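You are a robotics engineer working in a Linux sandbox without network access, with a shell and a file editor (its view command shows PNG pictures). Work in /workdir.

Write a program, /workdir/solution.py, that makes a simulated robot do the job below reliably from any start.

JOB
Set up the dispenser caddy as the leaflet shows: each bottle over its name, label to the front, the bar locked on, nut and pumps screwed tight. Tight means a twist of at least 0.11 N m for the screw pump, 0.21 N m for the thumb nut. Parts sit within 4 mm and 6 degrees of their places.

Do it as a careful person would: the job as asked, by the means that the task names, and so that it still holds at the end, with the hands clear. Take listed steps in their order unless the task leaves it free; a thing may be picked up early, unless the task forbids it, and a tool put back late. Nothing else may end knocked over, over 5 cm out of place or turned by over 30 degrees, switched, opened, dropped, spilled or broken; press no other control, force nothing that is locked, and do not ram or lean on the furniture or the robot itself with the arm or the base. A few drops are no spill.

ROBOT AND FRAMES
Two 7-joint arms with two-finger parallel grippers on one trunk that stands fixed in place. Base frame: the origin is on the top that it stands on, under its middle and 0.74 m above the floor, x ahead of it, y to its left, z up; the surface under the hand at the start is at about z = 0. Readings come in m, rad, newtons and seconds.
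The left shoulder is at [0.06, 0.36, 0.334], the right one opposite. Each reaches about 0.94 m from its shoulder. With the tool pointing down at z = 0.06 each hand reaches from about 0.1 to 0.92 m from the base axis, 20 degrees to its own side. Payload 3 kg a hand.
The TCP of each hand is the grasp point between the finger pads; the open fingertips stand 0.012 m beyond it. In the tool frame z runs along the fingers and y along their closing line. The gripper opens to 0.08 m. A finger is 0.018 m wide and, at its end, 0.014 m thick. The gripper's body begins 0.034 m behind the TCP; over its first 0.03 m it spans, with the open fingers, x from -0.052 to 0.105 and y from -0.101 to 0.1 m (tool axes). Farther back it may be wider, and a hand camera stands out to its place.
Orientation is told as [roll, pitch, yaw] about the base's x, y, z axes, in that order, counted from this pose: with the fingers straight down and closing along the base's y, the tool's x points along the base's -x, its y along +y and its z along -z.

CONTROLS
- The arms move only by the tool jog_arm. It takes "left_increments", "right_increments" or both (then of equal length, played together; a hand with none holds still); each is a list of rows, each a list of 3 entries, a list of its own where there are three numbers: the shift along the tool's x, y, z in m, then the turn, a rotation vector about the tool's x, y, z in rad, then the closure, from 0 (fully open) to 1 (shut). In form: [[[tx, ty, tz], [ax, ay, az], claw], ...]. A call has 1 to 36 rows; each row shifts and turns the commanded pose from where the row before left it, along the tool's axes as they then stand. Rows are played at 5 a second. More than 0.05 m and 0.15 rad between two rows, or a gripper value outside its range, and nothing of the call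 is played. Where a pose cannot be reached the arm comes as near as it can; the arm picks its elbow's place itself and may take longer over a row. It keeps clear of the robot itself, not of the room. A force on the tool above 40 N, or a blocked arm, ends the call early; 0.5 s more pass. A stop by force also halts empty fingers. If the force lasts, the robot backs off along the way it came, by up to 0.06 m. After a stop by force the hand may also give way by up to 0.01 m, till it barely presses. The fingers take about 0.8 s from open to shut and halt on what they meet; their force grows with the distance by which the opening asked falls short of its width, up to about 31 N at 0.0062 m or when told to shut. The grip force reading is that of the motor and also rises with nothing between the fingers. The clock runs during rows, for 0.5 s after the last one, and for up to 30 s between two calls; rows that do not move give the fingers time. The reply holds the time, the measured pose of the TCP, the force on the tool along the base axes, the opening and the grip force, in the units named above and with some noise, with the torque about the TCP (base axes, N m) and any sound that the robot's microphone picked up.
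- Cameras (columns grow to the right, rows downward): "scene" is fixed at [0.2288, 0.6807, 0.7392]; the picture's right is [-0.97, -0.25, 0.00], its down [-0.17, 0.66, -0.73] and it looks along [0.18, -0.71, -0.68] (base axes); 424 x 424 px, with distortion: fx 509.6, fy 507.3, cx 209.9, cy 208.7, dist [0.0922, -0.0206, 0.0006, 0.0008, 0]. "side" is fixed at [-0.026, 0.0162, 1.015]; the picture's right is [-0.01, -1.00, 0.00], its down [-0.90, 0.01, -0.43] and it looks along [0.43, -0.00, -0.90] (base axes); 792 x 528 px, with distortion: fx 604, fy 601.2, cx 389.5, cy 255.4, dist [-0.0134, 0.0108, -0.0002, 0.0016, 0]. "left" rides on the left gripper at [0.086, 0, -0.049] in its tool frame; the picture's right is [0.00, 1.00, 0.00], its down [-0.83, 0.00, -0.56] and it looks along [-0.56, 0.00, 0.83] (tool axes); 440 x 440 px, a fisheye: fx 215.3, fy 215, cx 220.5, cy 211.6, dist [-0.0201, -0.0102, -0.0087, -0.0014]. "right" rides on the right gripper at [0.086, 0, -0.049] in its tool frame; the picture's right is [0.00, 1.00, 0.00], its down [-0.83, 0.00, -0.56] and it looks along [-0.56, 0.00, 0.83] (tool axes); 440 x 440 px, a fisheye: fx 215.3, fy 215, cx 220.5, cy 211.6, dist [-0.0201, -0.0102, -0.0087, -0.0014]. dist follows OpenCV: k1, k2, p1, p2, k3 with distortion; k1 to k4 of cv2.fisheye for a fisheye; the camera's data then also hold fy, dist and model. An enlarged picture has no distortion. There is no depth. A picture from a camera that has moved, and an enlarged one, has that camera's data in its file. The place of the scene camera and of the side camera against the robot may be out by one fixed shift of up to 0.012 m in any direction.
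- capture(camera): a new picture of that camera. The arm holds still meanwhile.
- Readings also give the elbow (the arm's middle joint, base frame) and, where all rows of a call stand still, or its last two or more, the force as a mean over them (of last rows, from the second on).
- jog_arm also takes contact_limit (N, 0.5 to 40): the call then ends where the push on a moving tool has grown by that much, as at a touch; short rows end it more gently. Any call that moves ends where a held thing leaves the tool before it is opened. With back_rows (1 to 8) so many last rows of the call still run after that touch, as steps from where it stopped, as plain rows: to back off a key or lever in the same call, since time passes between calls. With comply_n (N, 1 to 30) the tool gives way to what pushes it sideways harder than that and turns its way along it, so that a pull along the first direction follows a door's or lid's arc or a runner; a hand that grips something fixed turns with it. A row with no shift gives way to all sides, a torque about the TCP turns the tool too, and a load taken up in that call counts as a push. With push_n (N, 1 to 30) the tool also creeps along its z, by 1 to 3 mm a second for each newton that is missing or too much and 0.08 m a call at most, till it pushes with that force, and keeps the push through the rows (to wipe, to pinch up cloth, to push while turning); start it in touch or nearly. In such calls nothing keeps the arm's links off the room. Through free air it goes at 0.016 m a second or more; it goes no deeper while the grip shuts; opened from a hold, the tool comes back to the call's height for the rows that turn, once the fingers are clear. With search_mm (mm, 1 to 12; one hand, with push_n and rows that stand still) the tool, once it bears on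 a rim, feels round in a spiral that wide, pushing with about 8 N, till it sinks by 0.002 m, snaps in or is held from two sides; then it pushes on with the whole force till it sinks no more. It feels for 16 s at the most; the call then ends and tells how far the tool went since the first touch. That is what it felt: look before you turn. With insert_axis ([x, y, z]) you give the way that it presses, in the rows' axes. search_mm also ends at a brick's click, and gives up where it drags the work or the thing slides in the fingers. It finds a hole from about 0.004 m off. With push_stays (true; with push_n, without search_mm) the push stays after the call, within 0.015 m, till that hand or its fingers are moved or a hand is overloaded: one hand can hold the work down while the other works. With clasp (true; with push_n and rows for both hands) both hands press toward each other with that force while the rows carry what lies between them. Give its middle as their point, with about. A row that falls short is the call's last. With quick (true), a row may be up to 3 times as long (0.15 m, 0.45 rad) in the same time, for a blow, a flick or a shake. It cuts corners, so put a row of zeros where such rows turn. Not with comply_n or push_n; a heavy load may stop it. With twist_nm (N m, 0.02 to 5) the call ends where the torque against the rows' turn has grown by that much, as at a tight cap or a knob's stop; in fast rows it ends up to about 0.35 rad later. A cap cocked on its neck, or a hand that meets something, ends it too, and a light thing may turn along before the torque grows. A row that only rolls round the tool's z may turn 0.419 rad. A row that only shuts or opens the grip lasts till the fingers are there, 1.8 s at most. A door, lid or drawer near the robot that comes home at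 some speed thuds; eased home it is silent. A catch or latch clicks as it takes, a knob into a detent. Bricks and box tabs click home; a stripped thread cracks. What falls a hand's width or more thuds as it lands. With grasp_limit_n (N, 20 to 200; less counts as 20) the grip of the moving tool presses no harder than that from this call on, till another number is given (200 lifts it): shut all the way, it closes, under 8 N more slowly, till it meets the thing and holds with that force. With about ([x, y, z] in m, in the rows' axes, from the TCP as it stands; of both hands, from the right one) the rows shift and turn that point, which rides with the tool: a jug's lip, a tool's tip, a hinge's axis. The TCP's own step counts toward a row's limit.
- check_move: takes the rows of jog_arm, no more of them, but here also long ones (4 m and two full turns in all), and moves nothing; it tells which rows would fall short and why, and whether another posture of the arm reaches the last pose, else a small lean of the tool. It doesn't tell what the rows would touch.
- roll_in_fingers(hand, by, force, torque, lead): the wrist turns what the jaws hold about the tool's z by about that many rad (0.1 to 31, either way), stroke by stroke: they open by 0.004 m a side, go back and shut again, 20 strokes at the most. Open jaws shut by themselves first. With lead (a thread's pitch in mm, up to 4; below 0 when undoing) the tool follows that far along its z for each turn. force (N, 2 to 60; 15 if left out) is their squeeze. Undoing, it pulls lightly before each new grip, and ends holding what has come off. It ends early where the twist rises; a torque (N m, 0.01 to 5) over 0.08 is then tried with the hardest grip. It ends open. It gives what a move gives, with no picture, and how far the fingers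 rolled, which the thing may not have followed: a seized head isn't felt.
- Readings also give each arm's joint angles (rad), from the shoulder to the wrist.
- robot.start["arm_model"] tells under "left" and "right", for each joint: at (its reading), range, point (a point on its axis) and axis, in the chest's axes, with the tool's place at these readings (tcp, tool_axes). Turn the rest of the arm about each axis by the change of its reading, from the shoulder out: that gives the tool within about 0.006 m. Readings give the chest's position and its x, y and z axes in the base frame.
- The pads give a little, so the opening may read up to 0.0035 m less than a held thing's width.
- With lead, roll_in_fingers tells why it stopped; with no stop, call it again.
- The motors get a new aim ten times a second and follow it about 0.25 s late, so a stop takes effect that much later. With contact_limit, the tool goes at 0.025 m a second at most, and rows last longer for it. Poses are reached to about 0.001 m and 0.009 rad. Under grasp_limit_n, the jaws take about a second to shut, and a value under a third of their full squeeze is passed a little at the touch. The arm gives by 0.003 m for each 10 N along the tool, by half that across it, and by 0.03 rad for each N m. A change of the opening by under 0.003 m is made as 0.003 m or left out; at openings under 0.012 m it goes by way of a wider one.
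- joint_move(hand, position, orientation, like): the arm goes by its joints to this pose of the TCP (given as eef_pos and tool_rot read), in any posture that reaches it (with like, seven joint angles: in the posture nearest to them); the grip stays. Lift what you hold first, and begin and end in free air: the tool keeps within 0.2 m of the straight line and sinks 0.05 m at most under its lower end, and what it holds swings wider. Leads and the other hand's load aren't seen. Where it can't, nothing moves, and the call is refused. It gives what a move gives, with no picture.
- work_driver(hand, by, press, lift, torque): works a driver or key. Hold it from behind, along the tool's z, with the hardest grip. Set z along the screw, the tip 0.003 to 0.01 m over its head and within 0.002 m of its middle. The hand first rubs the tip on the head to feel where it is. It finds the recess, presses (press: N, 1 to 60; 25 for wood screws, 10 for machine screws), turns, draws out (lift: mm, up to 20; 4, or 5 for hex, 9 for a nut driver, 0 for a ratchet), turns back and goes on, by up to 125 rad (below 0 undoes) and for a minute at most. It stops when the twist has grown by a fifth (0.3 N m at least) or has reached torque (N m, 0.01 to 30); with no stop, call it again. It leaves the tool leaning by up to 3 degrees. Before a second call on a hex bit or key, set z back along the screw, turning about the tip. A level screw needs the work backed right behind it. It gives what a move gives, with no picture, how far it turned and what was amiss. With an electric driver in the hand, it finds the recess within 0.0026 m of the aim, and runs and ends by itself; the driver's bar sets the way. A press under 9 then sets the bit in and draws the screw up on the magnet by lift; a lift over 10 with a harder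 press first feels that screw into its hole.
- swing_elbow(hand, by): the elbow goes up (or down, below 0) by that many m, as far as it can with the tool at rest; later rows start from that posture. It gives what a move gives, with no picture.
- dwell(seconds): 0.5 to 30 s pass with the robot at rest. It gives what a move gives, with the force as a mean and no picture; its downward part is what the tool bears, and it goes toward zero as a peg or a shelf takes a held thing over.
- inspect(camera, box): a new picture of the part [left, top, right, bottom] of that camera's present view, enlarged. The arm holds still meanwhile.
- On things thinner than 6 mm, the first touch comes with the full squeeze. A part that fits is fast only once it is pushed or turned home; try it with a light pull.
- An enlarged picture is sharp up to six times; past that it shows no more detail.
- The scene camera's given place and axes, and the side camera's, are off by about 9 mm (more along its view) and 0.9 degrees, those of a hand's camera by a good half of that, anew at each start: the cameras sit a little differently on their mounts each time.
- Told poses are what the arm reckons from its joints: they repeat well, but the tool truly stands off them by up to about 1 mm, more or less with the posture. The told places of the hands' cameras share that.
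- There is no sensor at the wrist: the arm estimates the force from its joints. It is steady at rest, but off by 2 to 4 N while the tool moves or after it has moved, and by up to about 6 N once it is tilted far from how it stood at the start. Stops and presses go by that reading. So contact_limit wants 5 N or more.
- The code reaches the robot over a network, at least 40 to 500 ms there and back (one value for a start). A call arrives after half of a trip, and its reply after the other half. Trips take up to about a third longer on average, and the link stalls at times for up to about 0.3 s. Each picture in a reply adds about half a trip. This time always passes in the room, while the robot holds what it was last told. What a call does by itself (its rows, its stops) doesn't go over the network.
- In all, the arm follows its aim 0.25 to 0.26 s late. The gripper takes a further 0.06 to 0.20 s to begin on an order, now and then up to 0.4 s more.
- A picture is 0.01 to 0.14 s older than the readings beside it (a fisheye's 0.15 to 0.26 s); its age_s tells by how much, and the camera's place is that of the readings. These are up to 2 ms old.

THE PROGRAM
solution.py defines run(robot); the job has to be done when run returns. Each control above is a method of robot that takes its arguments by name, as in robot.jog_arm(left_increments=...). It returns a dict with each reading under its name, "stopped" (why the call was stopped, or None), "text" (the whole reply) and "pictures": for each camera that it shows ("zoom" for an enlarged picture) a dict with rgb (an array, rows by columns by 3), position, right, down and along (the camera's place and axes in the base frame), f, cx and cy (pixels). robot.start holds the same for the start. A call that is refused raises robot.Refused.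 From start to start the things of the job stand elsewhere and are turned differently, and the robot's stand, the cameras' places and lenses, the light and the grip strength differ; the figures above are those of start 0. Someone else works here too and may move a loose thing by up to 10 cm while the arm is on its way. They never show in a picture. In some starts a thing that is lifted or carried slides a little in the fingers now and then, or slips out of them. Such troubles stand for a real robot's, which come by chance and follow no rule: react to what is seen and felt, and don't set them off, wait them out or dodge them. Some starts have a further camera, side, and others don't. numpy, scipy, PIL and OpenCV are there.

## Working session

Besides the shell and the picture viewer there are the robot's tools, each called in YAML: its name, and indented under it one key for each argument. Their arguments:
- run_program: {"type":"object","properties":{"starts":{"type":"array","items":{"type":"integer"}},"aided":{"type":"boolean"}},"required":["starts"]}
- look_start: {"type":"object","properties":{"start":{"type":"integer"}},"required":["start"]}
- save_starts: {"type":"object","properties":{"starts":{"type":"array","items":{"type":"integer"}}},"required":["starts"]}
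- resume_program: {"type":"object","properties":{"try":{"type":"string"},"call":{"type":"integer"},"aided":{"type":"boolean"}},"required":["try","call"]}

Start 0 reads:
t: 0.0
left_eef_pos: [0.5319, 0.2656, 0.3044]
left_tool_rot: [0.0, 0.0, 0.0]
left_contact_force: [0.0, 0.0, 0.0]
left_wrist_torque: [0.0, 0.0, 0.0]
left_gripper_width: 0.08
left_finger_force: 0.0
left_joint angles: [0.11, -0.166, 0.086, 2.334, 0.017, 0.974, 0.183]
left_elbow: [0.0881, 0.3498, 0.6588]
right_eef_pos: [0.6525, -0.1889, 0.3414]
right_tool_rot: [0.0, 0.0, -0.001]
right_contact_force: [0.0, 0.0, 0.0]
right_wrist_torque: [0.0, 0.0, 0.0]
right_gripper_width: 0.08
right_finger_force: 0.2
right_joint angles: [0.188, 0.202, 0.099, 1.784, -0.021, 1.157, 0.297]
right_elbow: [0.2, -0.3251, 0.6271]
chest position: [-0.0, -0.0, 0.3341]
chest axes: [[1.0, 0.0, 0.0], [0.0, 1.0, 0.0], [0.0, 0.0, 1.0]]
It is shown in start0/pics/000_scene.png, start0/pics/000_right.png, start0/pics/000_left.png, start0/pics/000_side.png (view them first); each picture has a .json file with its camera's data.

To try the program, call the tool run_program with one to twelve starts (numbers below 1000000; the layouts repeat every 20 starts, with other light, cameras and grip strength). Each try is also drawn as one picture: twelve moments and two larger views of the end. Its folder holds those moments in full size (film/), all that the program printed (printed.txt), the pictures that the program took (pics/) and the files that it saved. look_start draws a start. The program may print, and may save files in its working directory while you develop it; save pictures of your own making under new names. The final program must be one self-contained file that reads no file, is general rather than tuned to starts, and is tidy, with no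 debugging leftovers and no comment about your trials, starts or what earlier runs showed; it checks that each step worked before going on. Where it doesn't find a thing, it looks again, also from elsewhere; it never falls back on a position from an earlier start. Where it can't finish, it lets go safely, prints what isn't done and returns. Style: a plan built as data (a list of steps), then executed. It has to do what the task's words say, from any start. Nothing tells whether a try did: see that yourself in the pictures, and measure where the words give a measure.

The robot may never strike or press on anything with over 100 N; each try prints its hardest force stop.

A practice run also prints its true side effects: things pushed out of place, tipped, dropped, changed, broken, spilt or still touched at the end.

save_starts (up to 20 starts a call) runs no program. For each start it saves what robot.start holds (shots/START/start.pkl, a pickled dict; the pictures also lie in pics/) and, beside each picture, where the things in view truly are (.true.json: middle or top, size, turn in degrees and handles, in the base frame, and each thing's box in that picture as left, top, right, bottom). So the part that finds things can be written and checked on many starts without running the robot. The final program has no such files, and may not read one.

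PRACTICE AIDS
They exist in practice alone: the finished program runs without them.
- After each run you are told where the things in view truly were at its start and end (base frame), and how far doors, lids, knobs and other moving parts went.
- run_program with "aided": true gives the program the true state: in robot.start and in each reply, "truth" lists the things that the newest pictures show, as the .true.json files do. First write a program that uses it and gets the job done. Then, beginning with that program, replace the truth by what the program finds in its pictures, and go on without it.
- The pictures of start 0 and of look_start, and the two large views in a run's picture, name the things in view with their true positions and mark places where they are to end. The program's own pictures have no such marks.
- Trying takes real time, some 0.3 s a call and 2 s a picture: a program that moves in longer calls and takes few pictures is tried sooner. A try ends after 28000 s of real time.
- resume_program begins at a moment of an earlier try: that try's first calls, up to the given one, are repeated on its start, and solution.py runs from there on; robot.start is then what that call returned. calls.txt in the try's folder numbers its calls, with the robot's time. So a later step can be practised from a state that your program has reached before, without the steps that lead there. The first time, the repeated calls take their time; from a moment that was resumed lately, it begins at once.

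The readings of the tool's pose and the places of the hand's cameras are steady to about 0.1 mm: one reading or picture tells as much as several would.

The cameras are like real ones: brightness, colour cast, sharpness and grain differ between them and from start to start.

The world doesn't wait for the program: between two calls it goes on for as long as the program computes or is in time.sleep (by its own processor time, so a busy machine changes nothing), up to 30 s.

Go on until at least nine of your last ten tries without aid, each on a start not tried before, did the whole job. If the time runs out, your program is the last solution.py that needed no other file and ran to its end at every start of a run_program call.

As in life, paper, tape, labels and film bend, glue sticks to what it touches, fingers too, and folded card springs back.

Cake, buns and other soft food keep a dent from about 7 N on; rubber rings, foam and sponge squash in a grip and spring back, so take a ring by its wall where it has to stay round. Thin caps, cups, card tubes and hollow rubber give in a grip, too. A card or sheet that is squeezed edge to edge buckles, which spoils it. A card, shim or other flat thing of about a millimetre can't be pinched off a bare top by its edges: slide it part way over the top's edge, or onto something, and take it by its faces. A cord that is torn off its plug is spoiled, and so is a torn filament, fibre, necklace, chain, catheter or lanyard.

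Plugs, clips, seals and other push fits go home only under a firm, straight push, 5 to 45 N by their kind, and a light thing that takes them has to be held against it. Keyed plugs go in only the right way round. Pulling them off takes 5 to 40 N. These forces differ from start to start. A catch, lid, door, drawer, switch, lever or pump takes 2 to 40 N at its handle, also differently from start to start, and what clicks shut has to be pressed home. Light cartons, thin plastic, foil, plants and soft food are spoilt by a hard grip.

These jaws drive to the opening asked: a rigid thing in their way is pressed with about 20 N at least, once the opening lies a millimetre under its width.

```bash
cd /workdir; ls -laR . | head -50; cat start0/pics/*.json; nproc; free -g; python3 -c "import cv2, scipy, numpy; print(cv2.__version__, scipy.__version__, numpy.__version__)"; python3 --version; pip list 2>/dev/null
```

```text
.:
total 16
drwxr-xr-x  4 agent agent 4096 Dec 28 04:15 .
drwxr-xr-x 22 root  root  4096 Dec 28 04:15 ..
drwxr-xr-x  2 agent agent 4096 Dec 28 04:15 pics
drwxr-xr-x  3 agent agent 4096 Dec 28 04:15 start0

./pics:
total 8
drwxr-xr-x 2 agent agent 4096 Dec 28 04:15 .
drwxr-xr-x 4 agent agent 4096 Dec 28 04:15 ..

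./start0:
total 12
drwxr-xr-x 3 agent agent 4096 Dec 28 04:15 .
drwxr-xr-x 4 agent agent 4096 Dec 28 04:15 ..
drwxr-xr-x 2 agent agent 4096 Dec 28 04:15 pics

./start0/pics:
total 1332
drwxr-xr-x 2 agent agent   4096 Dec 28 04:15 .
drwxr-xr-x 3 agent agent   4096 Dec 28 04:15 ..
-rw-r--r-- 1 agent agent    275 Jan  1  1970 000_left.json
-rw-r--r-- 1 agent agent 234137 Jan  1  1970 000_left.png
-rw-r--r-- 1 agent agent    275 Jan  1  1970 000_right.json
-rw-r--r-- 1 agent agent 293408 Jan  1  1970 000_right.png
-rw-r--r-- 1 agent agent    277 Jan  1  1970 000_scene.json
-rw-r--r-- 1 agent agent 242589 Jan  1  1970 000_scene.png
-rw-r--r-- 1 agent agent    274 Jan  1  1970 000_side.json
-rw-r--r-- 1 agent agent 558028 Jan  1  1970 000_side.png
{"position": [0.4463, 0.2656, 0.3541], "right": [-0.0007, 1.0, 0.0012], "down": [0.8267, -0.0001, 0.5628], "along": [0.5628, 0.0014, -0.8267], "f": 215.3, "cx": 220.5, "cy": 211.6, "fy": 215.0, "dist": [-0.0201, -0.0102, -0.0087, -0.0014], "model": "fisheye", "age_s": 0.204}{"position": [0.5661, -0.1894, 0.3906], "right": [0.0012, 1.0, 0.0015], "down": [0.8268, -0.0018, 0.5626], "along": [0.5626, 0.0006, -0.8268], "f": 215.3, "cx": 220.5, "cy": 211.6, "fy": 215.0, "dist": [-0.0201, -0.0102, -0.0087, -0.0014], "model": "fisheye", "age_s": 0.224}{"position": [0.2288, 0.6807, 0.7392], "right": [-0.9686, -0.2485, 0.0], "down": [-0.1689, 0.6585, -0.7334], "along": [0.1822, -0.7104, -0.6798], "f": 509.6, "cx": 209.9, "cy": 208.7, "fy": 507.3, "dist": [0.0922, -0.0206, 0.0006, 0.0008, 0], "model": "radial", "age_s": 0.097}{"position": [-0.026, 0.0162, 1.015], "right": [-0.0073, -1.0, 0.0], "down": [-0.9017, 0.0066, -0.4323], "along": [0.4322, -0.0031, -0.9018], "f": 604.0, "cx": 389.5, "cy": 255.4, "fy": 601.2, "dist": [-0.0134, 0.0108, -0.0002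, 0.0016, 0], "model": "radial", "age_s": 0.056}2
               total        used        free      shared  buff/cache   available
Mem:               3           0           3           0           0           3
Swap:              0           0           0
4.12.0 1.16.1 2.3.5
Python 3.13.15
```

View /workdir/start0/pics/000_scene.png

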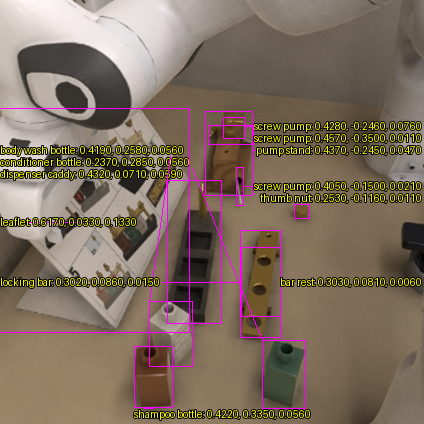

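View /workdir/start0/pics/000_side.png

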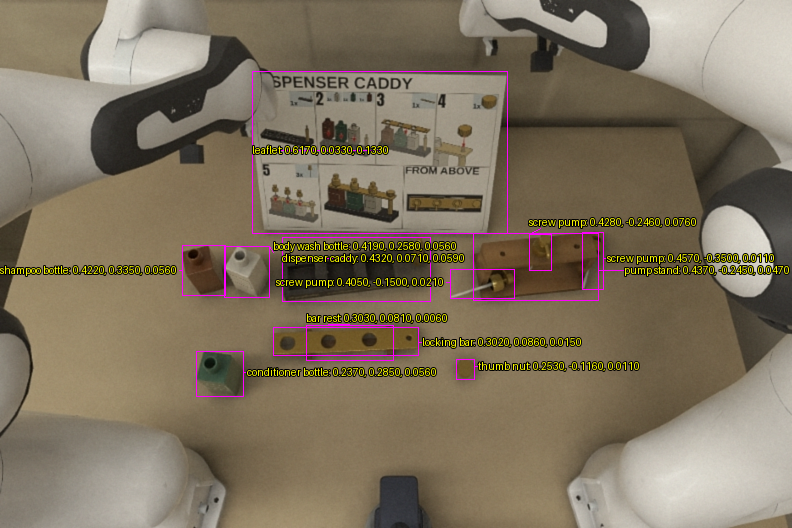

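View /workdir/start0/pics/000_left.png

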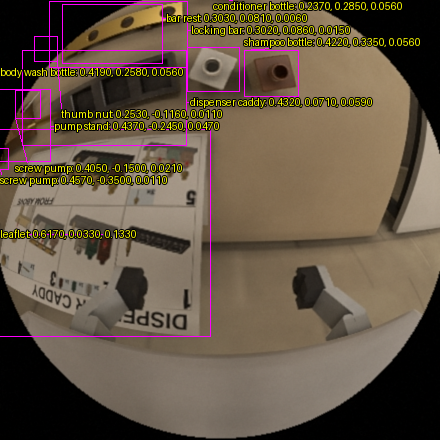

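View /workdir/start0/pics/000_right.png

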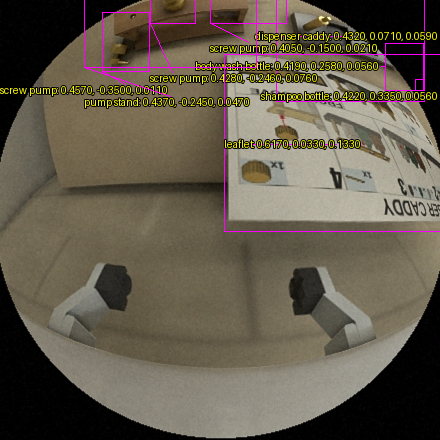

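save_starts:
  starts: [0,1,2,3,4,5,6,7,8,9,10,11,12,13,14,15,16,17,18,19]

```text
shots/0: start.pkl, pics/000_scene.true.json, pics/000_right.true.json, pics/000_left.true.json, pics/000_side.true.json
shots/1: start.pkl, pics/000_scene.true.json, pics/000_right.true.json, pics/000_left.true.json, pics/000_side.true.json
shots/2: start.pkl, pics/000_scene.true.json, pics/000_right.true.json, pics/000_left.true.json, pics/000_side.true.json
shots/3: start.pkl, pics/000_scene.true.json, pics/000_right.true.json, pics/000_left.true.json, pics/000_side.true.json
shots/4: start.pkl, pics/000_scene.true.json, pics/000_right.true.json, pics/000_left.true.json, pics/000_side.true.json
shots/5: start.pkl, pics/000_scene.true.json, pics/000_right.true.json, pics/000_left.true.json, pics/000_side.true.json
shots/6: start.pkl, pics/000_scene.true.json, pics/000_right.true.json, pics/000_left.true.json, pics/000_side.true.json
shots/7: start.pkl, pics/000_scene.true.json, pics/000_right.true.json, pics/000_left.true.json, pics/000_side.true.json
shots/8: start.pkl, pics/000_scene.true.json, pics/000_right.true.json, pics/000_left.true.json, pics/000_side.true.json
shots/9: start.pkl, pics/000_scene.true.json, pics/000_right.true.json, pics/000_left.true.json, pics/000_side.true.json
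shots/10: start.pkl, pics/000_scene.true.json, pics/000_right.true.json, pics/000_left.true.json, pics/000_side.true.json
shots/11: start.pkl, pics/000_scene.true.json, pics/000_right.true.json, pics/000_left.true.json, pics/000_side.true.json
shots/12: start.pkl, pics/000_scene.true.json, pics/000_right.true.json, pics/000_left.true.json, pics/000_side.true.json
shots/13: start.pkl, pics/000_scene.true.json, pics/000_right.true.json, pics/000_left.true.json, pics/000_side.true.json
shots/14: start.pkl, pics/000_scene.true.json, pics/000_right.true.json, pics/000_left.true.json, pics/000_side.true.json
shots/15: start.pkl, pics/000_scene.true.json, pics/000_right.true.json, pics/000_left.true.json, pics/000_side.true.json
shots/16: start.pkl, pics/000_scene.true.json, pics/000_right.true.json, pics/000_left.true.json, pics/000_side.true.json
shots/17: start.pkl, pics/000_scene.true.json, pics/000_right.true.json, pics/000_left.true.json, pics/000_side.true.json
shots/18: start.pkl, pics/000_scene.true.json, pics/000_right.true.json, pics/000_left.true.json, pics/000_side.true.json
shots/19: start.pkl, pics/000_scene.true.json, pics/000_right.true.json, pics/000_left.true.json, pics/000_side.true.json
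```

```bash
cd /workdir; ls -R shots | head -60; cat shots/0/pics/*side*.true.json
```

```text
shots:
0
1
10
11
12
13
14
15
16
17
18
19
2
3
4
5
6
7
8
9

shots/0:
pics
start.pkl

shots/0/pics:
000_left.json
000_left.png
000_left.true.json
000_right.json
000_right.png
000_right.true.json
000_scene.json
000_scene.png
000_scene.true.json
000_side.json
000_side.png
000_side.true.json

shots/1:
pics
start.pkl

shots/1/pics:
000_left.json
000_left.png
000_left.true.json
000_right.json
000_right.png
000_right.true.json
000_scene.json
000_scene.png
000_scene.true.json
000_side.json
000_side.png
000_side.true.json

shots/10:
pics
{"time_s": 0.0, "things": [{"name": "dispenser caddy", "centre": [0.432, 0.071, 0.059], "size": [0.26, 0.068, 0.118], "yaw": -83.0, "tilt": 0, "foot_top_z": [0.0, 0.118], "box": [282, 237, 430, 301]}, {"name": "shampoo bottle", "centre": [0.422, 0.335, 0.056], "size": [0.046, 0.046, 0.112], "yaw": 16.0, "tilt": 0, "foot_top_z": [0.0, 0.112], "box": [182, 245, 225, 295]}, {"name": "conditioner bottle", "centre": [0.237, 0.285, 0.056], "size": [0.046, 0.046, 0.112], "yaw": -98.0, "tilt": 0, "foot_top_z": [0.0, 0.112], "box": [196, 351, 243, 396]}, {"name": "body wash bottle", "centre": [0.419, 0.258, 0.056], "size": [0.046, 0.046, 0.112], "yaw": -114.0, "tilt": 0, "foot_top_z": [0.0, 0.112], "box": [224, 246, 269, 297]}, {"name": "locking bar", "centre": [0.302, 0.086, 0.015], "size": [0.246, 0.038, 0.006], "yaw": -88.0, "tilt": 0, "foot_top_z": [0.012, 0.018], "box": [273, 327, 418, 355]}, {"name": "screw pump", "centre": [0.405, -0.15, 0.021], "size": [0.03, 0.048, 0.119], "yaw": 19.0, "tilt": 90, "foot_top_z": [-0.002, 0.045], "box": [450, 269, 514, 298]}, {"name": "screw pump", "centre": [0.428, -0.246, 0.076], "size": [0.03, 0.048, 0.119], "yaw": -84.0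, "tilt": 0, "foot_top_z": [0.016, 0.135], "box": [529, 234, 551, 270]}, {"name": "screw pump", "centre": [0.457, -0.35, 0.011], "size": [0.03, 0.048, 0.119], "yaw": 69.0, "tilt": 90, "foot_top_z": [-0.012, 0.035], "box": [582, 232, 603, 289]}, {"name": "thumb nut", "centre": [0.253, -0.116, 0.011], "size": [0.03, 0.03, 0.021], "yaw": -94.0, "tilt": 0, "foot_top_z": [0.0, 0.021], "box": [456, 359, 474, 379]}, {"name": "leaflet", "centre": [0.617, 0.033, 0.133], "size": [0.42, 0.193, 0.265], "yaw": -91.0, "tilt": 0, "foot_top_z": [0.0, 0.265], "box": [252, 71, 507, 233]}, {"name": "pump stand", "centre": [0.437, -0.245, 0.047], "size": [0.19, 0.09, 0.094], "yaw": -84.0, "tilt": 0, "foot_top_z": [0.0, 0.094], "box": [473, 233, 598, 300]}, {"name": "bar rest", "centre": [0.303, 0.081, 0.006], "size": [0.149, 0.052, 0.012], "yaw": -88.0, "tilt": 0, "foot_top_z": [0.0, 0.012], "box": [306, 325, 393, 360]}]}
```

```bash
cd /workdir; cat > dump.py <<'E'
import json,glob,pickle,sys
for s in range(20):
    d={}
    for f in glob.glob(f'shots/{s}/pics/*.true.json'):
        for t in json.load(open(f))['things']:
            d[(t['name'],tuple(t['centre']))]=t
    st=pickle.load(open(f'shots/{s}/start.pkl','rb'))
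    print('start',s, st['left_eef_pos'],st['right_eef_pos'], st['chest position'] if 'chest position' in st else '', st['pictures']['scene']['position'],st['pictures']['side']['position'])
    for k in sorted(d):
        t=d[k]; print('   ',t['name'],t['centre'],t['size'],t['yaw'],t['tilt'],t['foot_top_z'], {a:b for a,b in t.items() if a not in('name','centre','size','yaw','tilt','foot_top_z','box')} or '')
E
python3 dump.py | head -130; python3 -c "
import pickle
st=pickle.load(open('shots/0/start.pkl','rb'))
for k,v in st.items():
    if k=='pictures':
        for c,p in v.items(): print(c,{a:(b.shape if a=='rgb' else b) for a,b in p.items()})
    else: print(k,v)
"
```

```text
start 0 [0.5319, 0.2656, 0.3044] [0.6525, -0.1889, 0.3414] [-0.0, -0.0, 0.3341] [0.2288 0.6807 0.7392] [-0.026   0.0162  1.015 ]
    bar rest [0.303, 0.081, 0.006] [0.149, 0.052, 0.012] -88.0 0 [0.0, 0.012] 
    body wash bottle [0.419, 0.258, 0.056] [0.046, 0.046, 0.112] -114.0 0 [0.0, 0.112] 
    conditioner bottle [0.237, 0.285, 0.056] [0.046, 0.046, 0.112] -98.0 0 [0.0, 0.112] 
    dispenser caddy [0.432, 0.071, 0.059] [0.26, 0.068, 0.118] -83.0 0 [0.0, 0.118] 
    leaflet [0.617, 0.033, 0.133] [0.42, 0.193, 0.265] -91.0 0 [0.0, 0.265] 
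    locking bar [0.302, 0.086, 0.015] [0.246, 0.038, 0.006] -88.0 0 [0.012, 0.018] 
    pump stand [0.437, -0.245, 0.047] [0.19, 0.09, 0.094] -84.0 0 [0.0, 0.094] 
    screw pump [0.405, -0.15, 0.021] [0.03, 0.048, 0.119] 19.0 90 [-0.002, 0.045] 
    screw pump [0.428, -0.246, 0.076] [0.03, 0.048, 0.119] -84.0 0 [0.016, 0.135] 
    screw pump [0.457, -0.35, 0.011] [0.03, 0.048, 0.119] 69.0 90 [-0.012, 0.035] 
    shampoo bottle [0.422, 0.335, 0.056] [0.046, 0.046, 0.112] 16.0 0 [0.0, 0.112] 
    thumb nut [0.253, -0.116, 0.011] [0.03, 0.03, 0.021] -94.0 0 [0.0, 0.021] 
start 1 [0.5398, 0.2306, 0.3358] [0.5686, -0.2152, 0.3339] [0.0001, 0.0001, 0.3339] [-0.0884  0.0092  0.8693] [0.2541 0.916  0.444 ]
    body wash bottle [0.372, 0.269, 0.056] [0.046, 0.046, 0.112] -107.0 0 [0.0, 0.112] 
    conditioner bottle [0.205, 0.284, 0.056] [0.046, 0.046, 0.112] -25.0 0 [0.0, 0.112] 
    dispenser caddy [0.357, 0.076, 0.059] [0.26, 0.068, 0.118] -84.0 0 [0.0, 0.118] 
    leaflet [0.612, 0.164, 0.133] [0.42, 0.193, 0.265] -82.0 0 [0.0, 0.265] 
    locking bar [0.26, 0.023, 0.015] [0.246, 0.038, 0.006] -96.0 0 [0.012, 0.018] 
    pump stand [0.415, -0.212, 0.047] [0.19, 0.09, 0.094] -114.0 0 [0.0, 0.094] 
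    screw pump [0.368, -0.369, 0.011] [0.03, 0.048, 0.119] -81.0 90 [-0.012, 0.035] 
    screw pump [0.407, -0.208, 0.076] [0.03, 0.048, 0.119] -114.0 0 [0.016, 0.135] 
    screw pump [0.434, -0.148, 0.076] [0.03, 0.048, 0.119] -122.0 0 [0.016, 0.135] 
    shampoo bottle [0.23, 0.439, 0.056] [0.046, 0.046, 0.112] 95.0 0 [0.0, 0.112] 
    thumb nut [0.192, -0.057, 0.011] [0.03, 0.03, 0.021] -75.0 0 [0.0, 0.021] 
start 2 [0.6186, 0.2673, 0.3763] [0.6084, -0.1953, 0.3706] [-0.0001, 0.0001, 0.334] [0.2031 0.6881 0.7893] [ 0.0509 -0.0151  1.0989]
    body wash bottle [0.332, 0.253, 0.056] [0.046, 0.046, 0.112] -97.0 0 [0.0, 0.112] 
    conditioner bottle [0.159, 0.255, 0.056] [0.046, 0.046, 0.112] 132.0 0 [0.0, 0.112] 
    dispenser caddy [0.432, 0.065, 0.059] [0.26, 0.068, 0.118] -101.0 0 [0.0, 0.118] 
    leaflet [0.643, 0.074, 0.133] [0.42, 0.193, 0.265] -89.0 0 [0.0, 0.265] 
    locking bar [0.262, 0.017, 0.015] [0.246, 0.038, 0.006] -77.0 0 [0.012, 0.018] 
    pump stand [0.381, -0.213, 0.047] [0.19, 0.09, 0.094] -86.0 0 [0.0, 0.094] 
    screw pump [0.367, -0.148, 0.076] [0.03, 0.048, 0.119] -94.0 0 [0.016, 0.135] 
    screw pump [0.372, -0.213, 0.076] [0.03, 0.048, 0.119] -86.0 0 [0.016, 0.135] 
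    screw pump [0.393, -0.402, 0.011] [0.03, 0.048, 0.119] -5.0 90 [-0.012, 0.035] 
    shampoo bottle [0.244, 0.395, 0.056] [0.046, 0.046, 0.112] -9.0 0 [0.0, 0.112] 
    thumb nut [0.259, -0.173, 0.011] [0.03, 0.03, 0.021] -114.0 0 [0.0, 0.021] 
start 3 [0.5115, 0.3865, 0.3265] [0.4792, -0.0743, 0.3607] [-0.0, -0.0001, 0.3339] [0.2028 0.7757 0.7573] [-0.1115 -0.0362  1.0623]
    body wash bottle [0.369, 0.36, 0.056] [0.046, 0.046, 0.112] -96.0 0 [0.0, 0.112] 
    conditioner bottle [0.234, 0.3, 0.056] [0.046, 0.046, 0.112] 167.0 0 [0.0, 0.112] 
    dispenser caddy [0.404, 0.12, 0.059] [0.26, 0.068, 0.118] -77.0 0 [0.0, 0.118] 
    leaflet [0.617, 0.202, 0.133] [0.42, 0.193, 0.265] -83.0 0 [0.0, 0.265] 
    locking bar [0.243, 0.108, 0.015] [0.246, 0.038, 0.006] -100.0 0 [0.012, 0.018] 
    pump stand [0.42, -0.211, 0.047] [0.19, 0.09, 0.094] -85.0 0 [0.0, 0.094] 
    screw pump [0.406, -0.147, 0.076] [0.03, 0.048, 0.119] -93.0 0 [0.016, 0.135] 
    screw pump [0.411, -0.212, 0.076] [0.03, 0.048, 0.119] -85.0 0 [0.016, 0.135] 
    screw pump [0.446, -0.342, 0.011] [0.03, 0.048, 0.119] -47.0 90 [-0.012, 0.035] 
    shampoo bottle [0.289, 0.412, 0.056] [0.046, 0.046, 0.112] -163.0 0 [0.0, 0.112] 
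    thumb nut [0.168, -0.088, 0.011] [0.03, 0.03, 0.021] 86.0 0 [0.0, 0.021] 
start 4 [0.5367, 0.3477, 0.3053] [0.6165, -0.2099, 0.3761] [-0.0002, -0.0, 0.3341] [-0.0954  0.0058  0.864 ] [0.4986 0.8988 0.3766]
    body wash bottle [0.342, 0.247, 0.056] [0.046, 0.046, 0.112] -95.0 0 [0.0, 0.112] 
    conditioner bottle [0.262, 0.285, 0.056] [0.046, 0.046, 0.112] -91.0 0 [0.0, 0.112] 
    dispenser caddy [0.327, 0.064, 0.059] [0.26, 0.068, 0.118] -77.0 0 [0.0, 0.118] 
    leaflet [0.515, 0.129, 0.133] [0.42, 0.193, 0.265] -88.0 0 [0.0, 0.265] 
    locking bar [0.18, 0.123, 0.015] [0.246, 0.038, 0.006] -85.0 0 [0.012, 0.018] 
    pump stand [0.378, -0.204, 0.047] [0.19, 0.09, 0.094] -76.0 0 [0.0, 0.094] 
    screw pump [0.353, -0.143, 0.076] [0.03, 0.048, 0.119] -84.0 0 [0.016, 0.135] 
    screw pump [0.369, -0.206, 0.076] [0.03, 0.048, 0.119] -76.0 0 [0.016, 0.135] 
    screw pump [0.41, -0.356, 0.011] [0.03, 0.048, 0.119] -95.0 90 [-0.012, 0.035] 
    shampoo bottle [0.223, 0.414, 0.056] [0.046, 0.046, 0.112] -128.0 0 [0.0, 0.112] 
    thumb nut [0.225, -0.077, 0.011] [0.03, 0.03, 0.021] -9.0 0 [0.0, 0.021] 
start 5 [0.4437, 0.3067, 0.3405] [0.5351, -0.1381, 0.3577] [0.0001, 0.0, 0.3339] [0.6523 1.1256 0.856 ] [-0.0089 -0.0153  1.1119]
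    body wash bottle [0.487, 0.324, 0.056] [0.046, 0.046, 0.112] 164.0 0 [0.0, 0.112] 
    conditioner bottle [0.265, 0.299, 0.056] [0.046, 0.046, 0.112] -105.0 0 [0.0, 0.112] 
    dispenser caddy [0.406, 0.103, 0.059] [0.26, 0.068, 0.118] -115.0 0 [0.0, 0.118] 
    leaflet [0.637, 0.085, 0.133] [0.42, 0.193, 0.265] -93.0 0 [0.0, 0.265] 
    locking bar [0.216, 0.111, 0.015] [0.246, 0.038, 0.006] -110.0 0 [0.012, 0.018] 
    pump stand [0.448, -0.158, 0.047] [0.19, 0.09, 0.094] -101.0 0 [0.0, 0.094] 
    screw pump [0.382, -0.359, 0.011] [0.03, 0.048, 0.119] 83.0 90 [-0.012, 0.035] 
    screw pump [0.439, -0.157, 0.076] [0.03, 0.048, 0.119] -101.0 0 [0.016, 0.135] 
    screw pump [0.452, -0.093, 0.076] [0.03, 0.048, 0.119] -109.0 0 [0.016, 0.135] 
    shampoo bottle [0.426, 0.505, 0.056] [0.046, 0.046, 0.112] -61.0 0 [0.0, 0.112] 
    thumb nut [0.188, -0.054, 0.011] [0.03, 0.03, 0.021] -73.0 0 [0.0, 0.021] 
start 6 [0.5165, 0.2241, 0.2736] [0.4732, -0.2458, 0.3435] [-0.0001, 0.0, 0.3339] [0.1452 0.6246 0.6784] [0.552  1.373  0.7878]
    body wash bottle [0.376, 0.222, 0.056] [0.046, 0.046, 0.112] -132.0 0 [0.0, 0.112] 
    conditioner bottle [0.248, 0.243, 0.056] [0.046, 0.046, 0.112] -99.0 0 [0.0, 0.112] 
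    dispenser caddy [0.377, -0.001, 0.059] [0.26, 0.068, 0.118] -70.0 0 [0.0, 0.118] 
    leaflet [0.595, 0.059, 0.133] [0.42, 0.193, 0.265] -93.0 0 [0.0, 0.265] 
    locking bar [0.177, 0.031, 0.015] [0.246, 0.038, 0.006] -56.0 0 [0.012, 0.018] 
    pump stand [0.346, -0.256, 0.047] [0.19, 0.09, 0.094] -110.0 0 [0.0, 0.094] 
    screw pump [0.337, -0.253, 0.076] [0.03, 0.048, 0.119] -110.0 0 [0.016, 0.135] 
    screw pump [0.34, -0.451, 0.011] [0.03, 0.048, 0.119] 175.0 90 [-0.012, 0.035] 
    screw pump [0.359, -0.192, 0.076] [0.03, 0.048, 0.119] -118.0 0 [0.016, 0.135] 
    shampoo bottle [0.158, 0.203, 0.056] [0.046, 0.046, 0.112] -115.0 0 [0.0, 0.112] 
    thumb nut [0.18, -0.124, 0.011] [0.03, 0.03, 0.021] -123.0 0 [0.0, 0.021] 
start 7 [0.5929, -0.0123, 0.3116] [0.3457, -0.4018, 0.3767] [-0.0002, -0.0001, 0.334] [-0.0914 -0.0166  0.8681] [0.3141 0.7526 0.3606]
    body wash bottle [0.215, 0.12, 0.056] [0.046, 0.046, 0.112] 3.0 0 [0.0, 0.112] 
    conditioner bottle [0.122, 0.123, 0.056] [0.046, 0.046, 0.112] -106.0 0 [0.0, 0.112] 
    dispenser caddy [0.34, -0.054, 0.059] [0.26, 0.068, 0.118] -82.0 0 [0.0, 0.118] 
    leaflet [0.529, -0.035, 0.133] [0.42, 0.193, 0.265] -94.0 0 [0.0, 0.265] 
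    locking bar [0.133, -0.106, 0.015] [0.246, 0.038, 0.006] -118.0 0 [0.012, 0.018] 
    pump stand [0.265, -0.357, 0.047] [0.19, 0.09, 0.094] -90.0 0 [0.0, 0.094] 
    screw pump [0.24, -0.51, 0.011] [0.03, 0.048, 0.119] -125.0 90 [-0.012, 0.035] 
    screw pump [0.256, -0.357, 0.076] [0.03, 0.048, 0.119] -90.0 0 [0.016, 0.135] 
    screw pump [0.256, -0.292, 0.076] [0.03, 0.048, 0.119] -98.0 0 [0.016, 0.135] 
    shampoo bottle [0.271, 0.279, 0.056] [0.046, 0.046, 0.112] -65.0 0 [0.0, 0.112] 
    thumb nut [0.241, -0.218, 0.011] [0.03, 0.03, 0.021] -72.0 0 [0.0, 0.021] 
start 8 [0.5014, 0.1386, 0.3784] [0.4839, -0.3565, 0.3252] [-0.0002, 0.0, 0.3339] [0.241  0.666  0.7176] [0.1037 1.1525 0.4019]
    body wash bottle [0.389, 0.176, 0.056] [0.046, 0.046, 0.112] 96.0 0 [0.0, 0.112] 
    conditioner bottle [0.308, 0.223, 0.056] [0.046, 0.046, 0.112] -101.0 0 [0.0, 0.112] 
    dispenser caddy [0.37, -0.026, 0.059] [0.26, 0.068, 0.118] 83.0 0 [0.0, 0.118] 
    leaflet [0.599, 0.126, 0.133] [0.42, 0.193, 0.265] -98.0 0 [0.0, 0.265] 
    locking bar [0.211, -0.035, 0.015] [0.246, 0.038, 0.006] -79.0 0 [0.012, 0.018] 
    pump stand [0.493, -0.327, 0.047] [0.19, 0.09, 0.094] -109.0 0 [0.0, 0.094] 
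    screw pump [0.354, -0.438, 0.011] [0.03, 0.048, 0.119] 20.0 90 [-0.012, 0.035] 
    screw pump [0.484, -0.324, 0.076] [0.03, 0.048, 0.119] -109.0 0 [0.016, 0.135] 
    screw pump [0.506, -0.262, 0.076] [0.03, 0.048, 0.119] -117.0 0 [0.016, 0.135] 
    shampoo bottle [0.364, 0.305, 0.056] [0.046, 0.046, 0.112] 79.0 0 [0.0, 0.112] 
    thumb nut [0.258, -0.262, 0.011] [0.03, 0.03, 0.021] 44.0 0 [0.0, 0.021] 
start 9 [0.5744, 0.0405, 0.2957] [0.426, -0.3816, 0.3734] [0.0001, -0.0001, 0.3341] [0.3364 0.5466 0.7929] [ 0.0545 -0.0404  1.0196]
    body wash bottle [0.271, 0.195, 0.056] [0.046, 0.046, 0.112] -110.0 0 [0.0, 0.112] 
    conditioner bottle [0.181, 0.167, 0.056] [0.046, 0.046, 0.112] -40.0 0 [0.0, 0.112] 
    dispenser caddy [0.37, -0.022, 0.059] [0.26, 0.068, 0.118] -118.0 0 [0.0, 0.118] 
    leaflet [0.601, 0.023, 0.133] [0.42, 0.193, 0.265] -92.0 0 [0.0, 0.265] 
    locking bar [0.171, -0.071, 0.015] [0.246, 0.038, 0.006] -61.0 0 [0.012, 0.018] 
    pump stand [0.385, -0.323, 0.047] [0.19, 0.09, 0.094] -67.0 0 [0.0, 0.094] 
    screw pump [0.351, -0.266, 0.076] [0.03, 0.048, 0.119] -75.0 0 [0.016, 0.135] 
    screw pump [0.376, -0.326, 0.076] [0.03, 0.048, 0.119] -67.0 0 [0.016, 0.135] 
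    screw pump [0.402, -0.386, 0.076] [0.03, 0.048, 0.119] -59.0 0 [0.016, 0.135] 
    shampoo bottle [0.315, 0.293, 0.056] [0.046, 0.046, 0.112] -78.0 0 [0.0, 0.112] 
    thumb nut [0.161, -0.229, 0.011] [0.03, 0.03, 0.021] -112.0 0 [0.0, 0.021] 
start 10 [0.4788, 0.4716, 0.3216] [0.5626, 0.0005, 0.2726] [-0.0002, -0.0001, 0.3339] [0.184  0.8042 0.9121] [-1.5615  2.0849  1.1776]
    body wash bottle [0.408, 0.308, 0.056] [0.046, 0.046, 0.112] -174.0 0 [0.0, 0.112] 
    conditioner bottle [0.246, 0.361, 0.056] [0.046, 0.046, 0.112] -87.0 0 [0.0, 0.112] 
    dispenser caddy [0.362, 0.131, 0.059] [0.26, 0.068, 0.118] 121.0 0 [0.0, 0.118] 
    leaflet [0.587, 0.228, 0.133] [0.42, 0.193, 0.265] -87.0 0 [0.0, 0.265] 
    locking bar [0.166, 0.164, 0.015] [0.246, 0.038, 0.006] -77.0 0 [0.012, 0.018] 
    pump stand [0.348, -0.14, 0.047] [0.19, 0.09, 0.094] -69.0 0 [0.0, 0.094] 
    screw pump [0.317, -0.083, 0.076] [0.03, 0.048, 0.119] -77.0 0 [0.016, 0.135] 
    screw pump [0.34, -0.144, 0.076] [0.03, 0.048, 0.119] -69.0 0 [0.016, 0.135] 
stopped None
text t: 0.0
left_eef_pos: [0.5319, 0.2656, 0.3044]
left_tool_rot: [0.0, 0.0, 0.0]
left_contact_force: [0.0, 0.0, 0.0]
left_wrist_torque: [0.0, 0.0, 0.0]
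left_gripper_width: 0.08
left_finger_force: 0.0
left_joint angles: [0.11, -0.166, 0.086, 2.334, 0.017, 0.974, 0.183]
left_elbow: [0.0881, 0.3498, 0.6588]
right_eef_pos: [0.6525, -0.1889, 0.3414]
right_tool_rot: [0.0, 0.0, -0.001]
right_contact_force: [0.0, 0.0, 0.0]
right_wrist_torque: [0.0, 0.0, 0.0]
right_gripper_width: 0.08
right_finger_force: 0.2
right_joint angles: [0.188, 0.202, 0.099, 1.784, -0.021, 1.157, 0.297]
right_elbow: [0.2, -0.3251, 0.6271]
chest position: [-0.0, -0.0, 0.3341]
chest axes: [[1.0, 0.0, 0.0], [0.0, 1.0, 0.0], [0.0, 0.0, 1.0]]
t 0.0
left_eef_pos [0.5319, 0.2656, 0.3044]
left_tool_rot [0.0, 0.0, 0.0]
left_contact_force [0.0, 0.0, 0.0]
left_wrist_torque [0.0, 0.0, 0.0]
left_gripper_width 0.08
left_finger_force 0.0
left_joint angles [0.11, -0.166, 0.086, 2.334, 0.017, 0.974, 0.183]
left_elbow [0.0881, 0.3498, 0.6588]
right_eef_pos [0.6525, -0.1889, 0.3414]
right_tool_rot [0.0, 0.0, -0.001]
right_contact_force [0.0, 0.0, 0.0]
right_wrist_torque [0.0, 0.0, 0.0]
right_gripper_width 0.08
right_finger_force 0.2
right_joint angles [0.188, 0.202, 0.099, 1.784, -0.021, 1.157, 0.297]
right_elbow [0.2, -0.3251, 0.6271]
chest position [-0.0, -0.0, 0.3341]
chest axes [[1.0, 0.0, 0.0], [0.0, 1.0, 0.0], [0.0, 0.0, 1.0]]
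scene {'position': array([0.2288, 0.6807, 0.7392]), 'right': array([-0.9686, -0.2485,  0.    ]), 'down': array([-0.1689,  0.6585, -0.7334]), 'along': array([ 0.1822, -0.7104, -0.6798]), 'f': 509.6, 'cx': 209.9, 'cy': 208.7, 'fy': 507.3, 'dist': array([ 0.0922, -0.0206,  0.0006,  0.0008,  0.    ]), 'model': 'radial', 'age_s': 0.097, 'rgb': (424, 424, 3)}
right {'position': array([ 0.5661, -0.1894,  0.3906]), 'right': array([0.0012, 1.    , 0.0015]), 'down': array([ 0.8268, -0.0018,  0.5626]), 'along': array([ 5.626e-01,  6.000e-04, -8.268e-01]), 'f': 215.3, 'cx': 220.5, 'cy': 211.6, 'fy': 215.0, 'dist': array([-0.0201, -0.0102, -0.0087, -0.0014]), 'model': 'fisheye', 'age_s': 0.224, 'rgb': (440, 440, 3)}
left {'position': array([0.4463, 0.2656, 0.3541]), 'right': array([-7.0e-04,  1.0e+00,  1.2e-03]), 'down': array([ 8.267e-01, -1.000e-04,  5.628e-01]), 'along': array([ 0.5628,  0.0014, -0.8267]), 'f': 215.3, 'cx': 220.5, 'cy': 211.6, 'fy': 215.0, 'dist': array([-0.0201, -0.0102, -0.0087, -0.0014]), 'model': 'fisheye', 'age_s': 0.204, 'rgb': (440, 440, 3)}
side {'position': array([-0.026 ,  0.0162,  1.015 ]), 'right': array([-0.0073, -1.    ,  0.    ]), 'down': array([-0.9017,  0.0066, -0.4323]), 'along': array([ 0.4322, -0.0031, -0.9018]), 'f': 604.0, 'cx': 389.5, 'cy': 255.4, 'fy': 601.2, 'dist': array([-0.0134,  0.0108, -0.0002,  0.0016,  0.    ]), 'model': 'radial', 'age_s': 0.056, 'rgb': (528, 792, 3)}
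arm_model {'left': {'at': [0.10943, -0.16598, 0.08587, 2.33368, 0.0171, 0.9732, 0.18413], 'range': [[-2.86234, 2.86234], [-1.72788, 1.72788], [-2.86234, 2.86234], [0.10472, 3.03687], [-2.86234, 2.86234], [-0.57596, 3.12414], [-3.64774, 2.07694]], 'point': [[0.06, 0.36, 0.0], [0.06, 0.36, 0.0], [0.0081, 0.3657, 0.3117], [0.0879, 0.3498, 0.3253], [0.4454, 0.2817, 0.1775], [0.4454, 0.2817, 0.1775], [0.5319, 0.2656, 0.0705]], 'axis': [[0.0, 0.0, -1.0], [0.1091, 0.994, 0.0], [0.1642, -0.018, -0.9863], [0.1927, 0.9811, 0.0142], [-0.8128, 0.1516, 0.5625], [0.1833, 0.9831, 0.0], [-0.0001, 0.0001, 1.0]], 'slides': [False, False, False, False, False, False, False], 'tcp': [0.5319, 0.2656, -0.0295], 'tool_axes': [[-1.0, 0.0002, -0.0001], [0.0002, 1.0, -0.0001], [0.0001, -0.0001, -1.0]]}, 'right': {'at': [0.18867, 0.20193, 0.09983, 1.78355, -0.02129, 1.1575, 0.29723], 'range': [[-2.86234, 2.86234], [-1.72788, 1.72788], [-2.86234, 2.86234], [0.10472, 3.03687], [-2.86234, 2.86234], [-0.57596, 3.12414], [-3.64774, 2.07694]], 'point': [[0.06, -0.36, 0.0], [0.06, -0.36, 0.0], [0.1222, -0.3481, 0.3096], [0.1997, -0.325, 0.2932], [0.5683, -0.2147, 0.2144], [0.5683, -0.2147, 0.2144], [0.6525, -0.1891, 0.1074]], 'axis': [[0.0, 0.0, 1.0], [-0.1876, 0.9823, 0.0], [0.1969, 0.0376, 0.9797], [-0.2826, 0.959, 0.02], [0.8761, 0.2665, -0.4018], [-0.2908, 0.9568, 0.0005], [-0.0003, 0.0005, -1.0]], 'slides': [False, False, False, False, False, False, False], 'tcp': [0.6525, -0.189, 0.0074], 'tool_axes': [[-1.0, 0.0022, 0.0003], [0.0022, 1.0, 0.0005], [-0.0003, 0.0005, -1.0]]}}
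```

```bash
cd /workdir; mkdir -p v; python3 -c "
import cv2,numpy as np
for k in range(0,20,4):
    ims=[cv2.imread(f'shots/{s}/pics/000_side.png') for s in range(k,k+4)]
    print([i.shape for i in ims])
    ims=[cv2.resize(i,(792,528)) for i in ims]
    cv2.imwrite(f'v/side{k}.png',np.vstack([np.hstack(ims[:2]),np.hstack(ims[2:])]))
"
```

```text
[(528, 792, 3), (528, 792, 3), (528, 792, 3), (528, 792, 3)]
[(528, 792, 3), (528, 792, 3), (528, 792, 3), (528, 792, 3)]
[(528, 792, 3), (528, 792, 3), (528, 792, 3), (528, 792, 3)]
[(528, 792, 3), (528, 792, 3), (528, 792, 3), (528, 792, 3)]
[(528, 792, 3), (528, 792, 3), (528, 792, 3), (528, 792, 3)]
```

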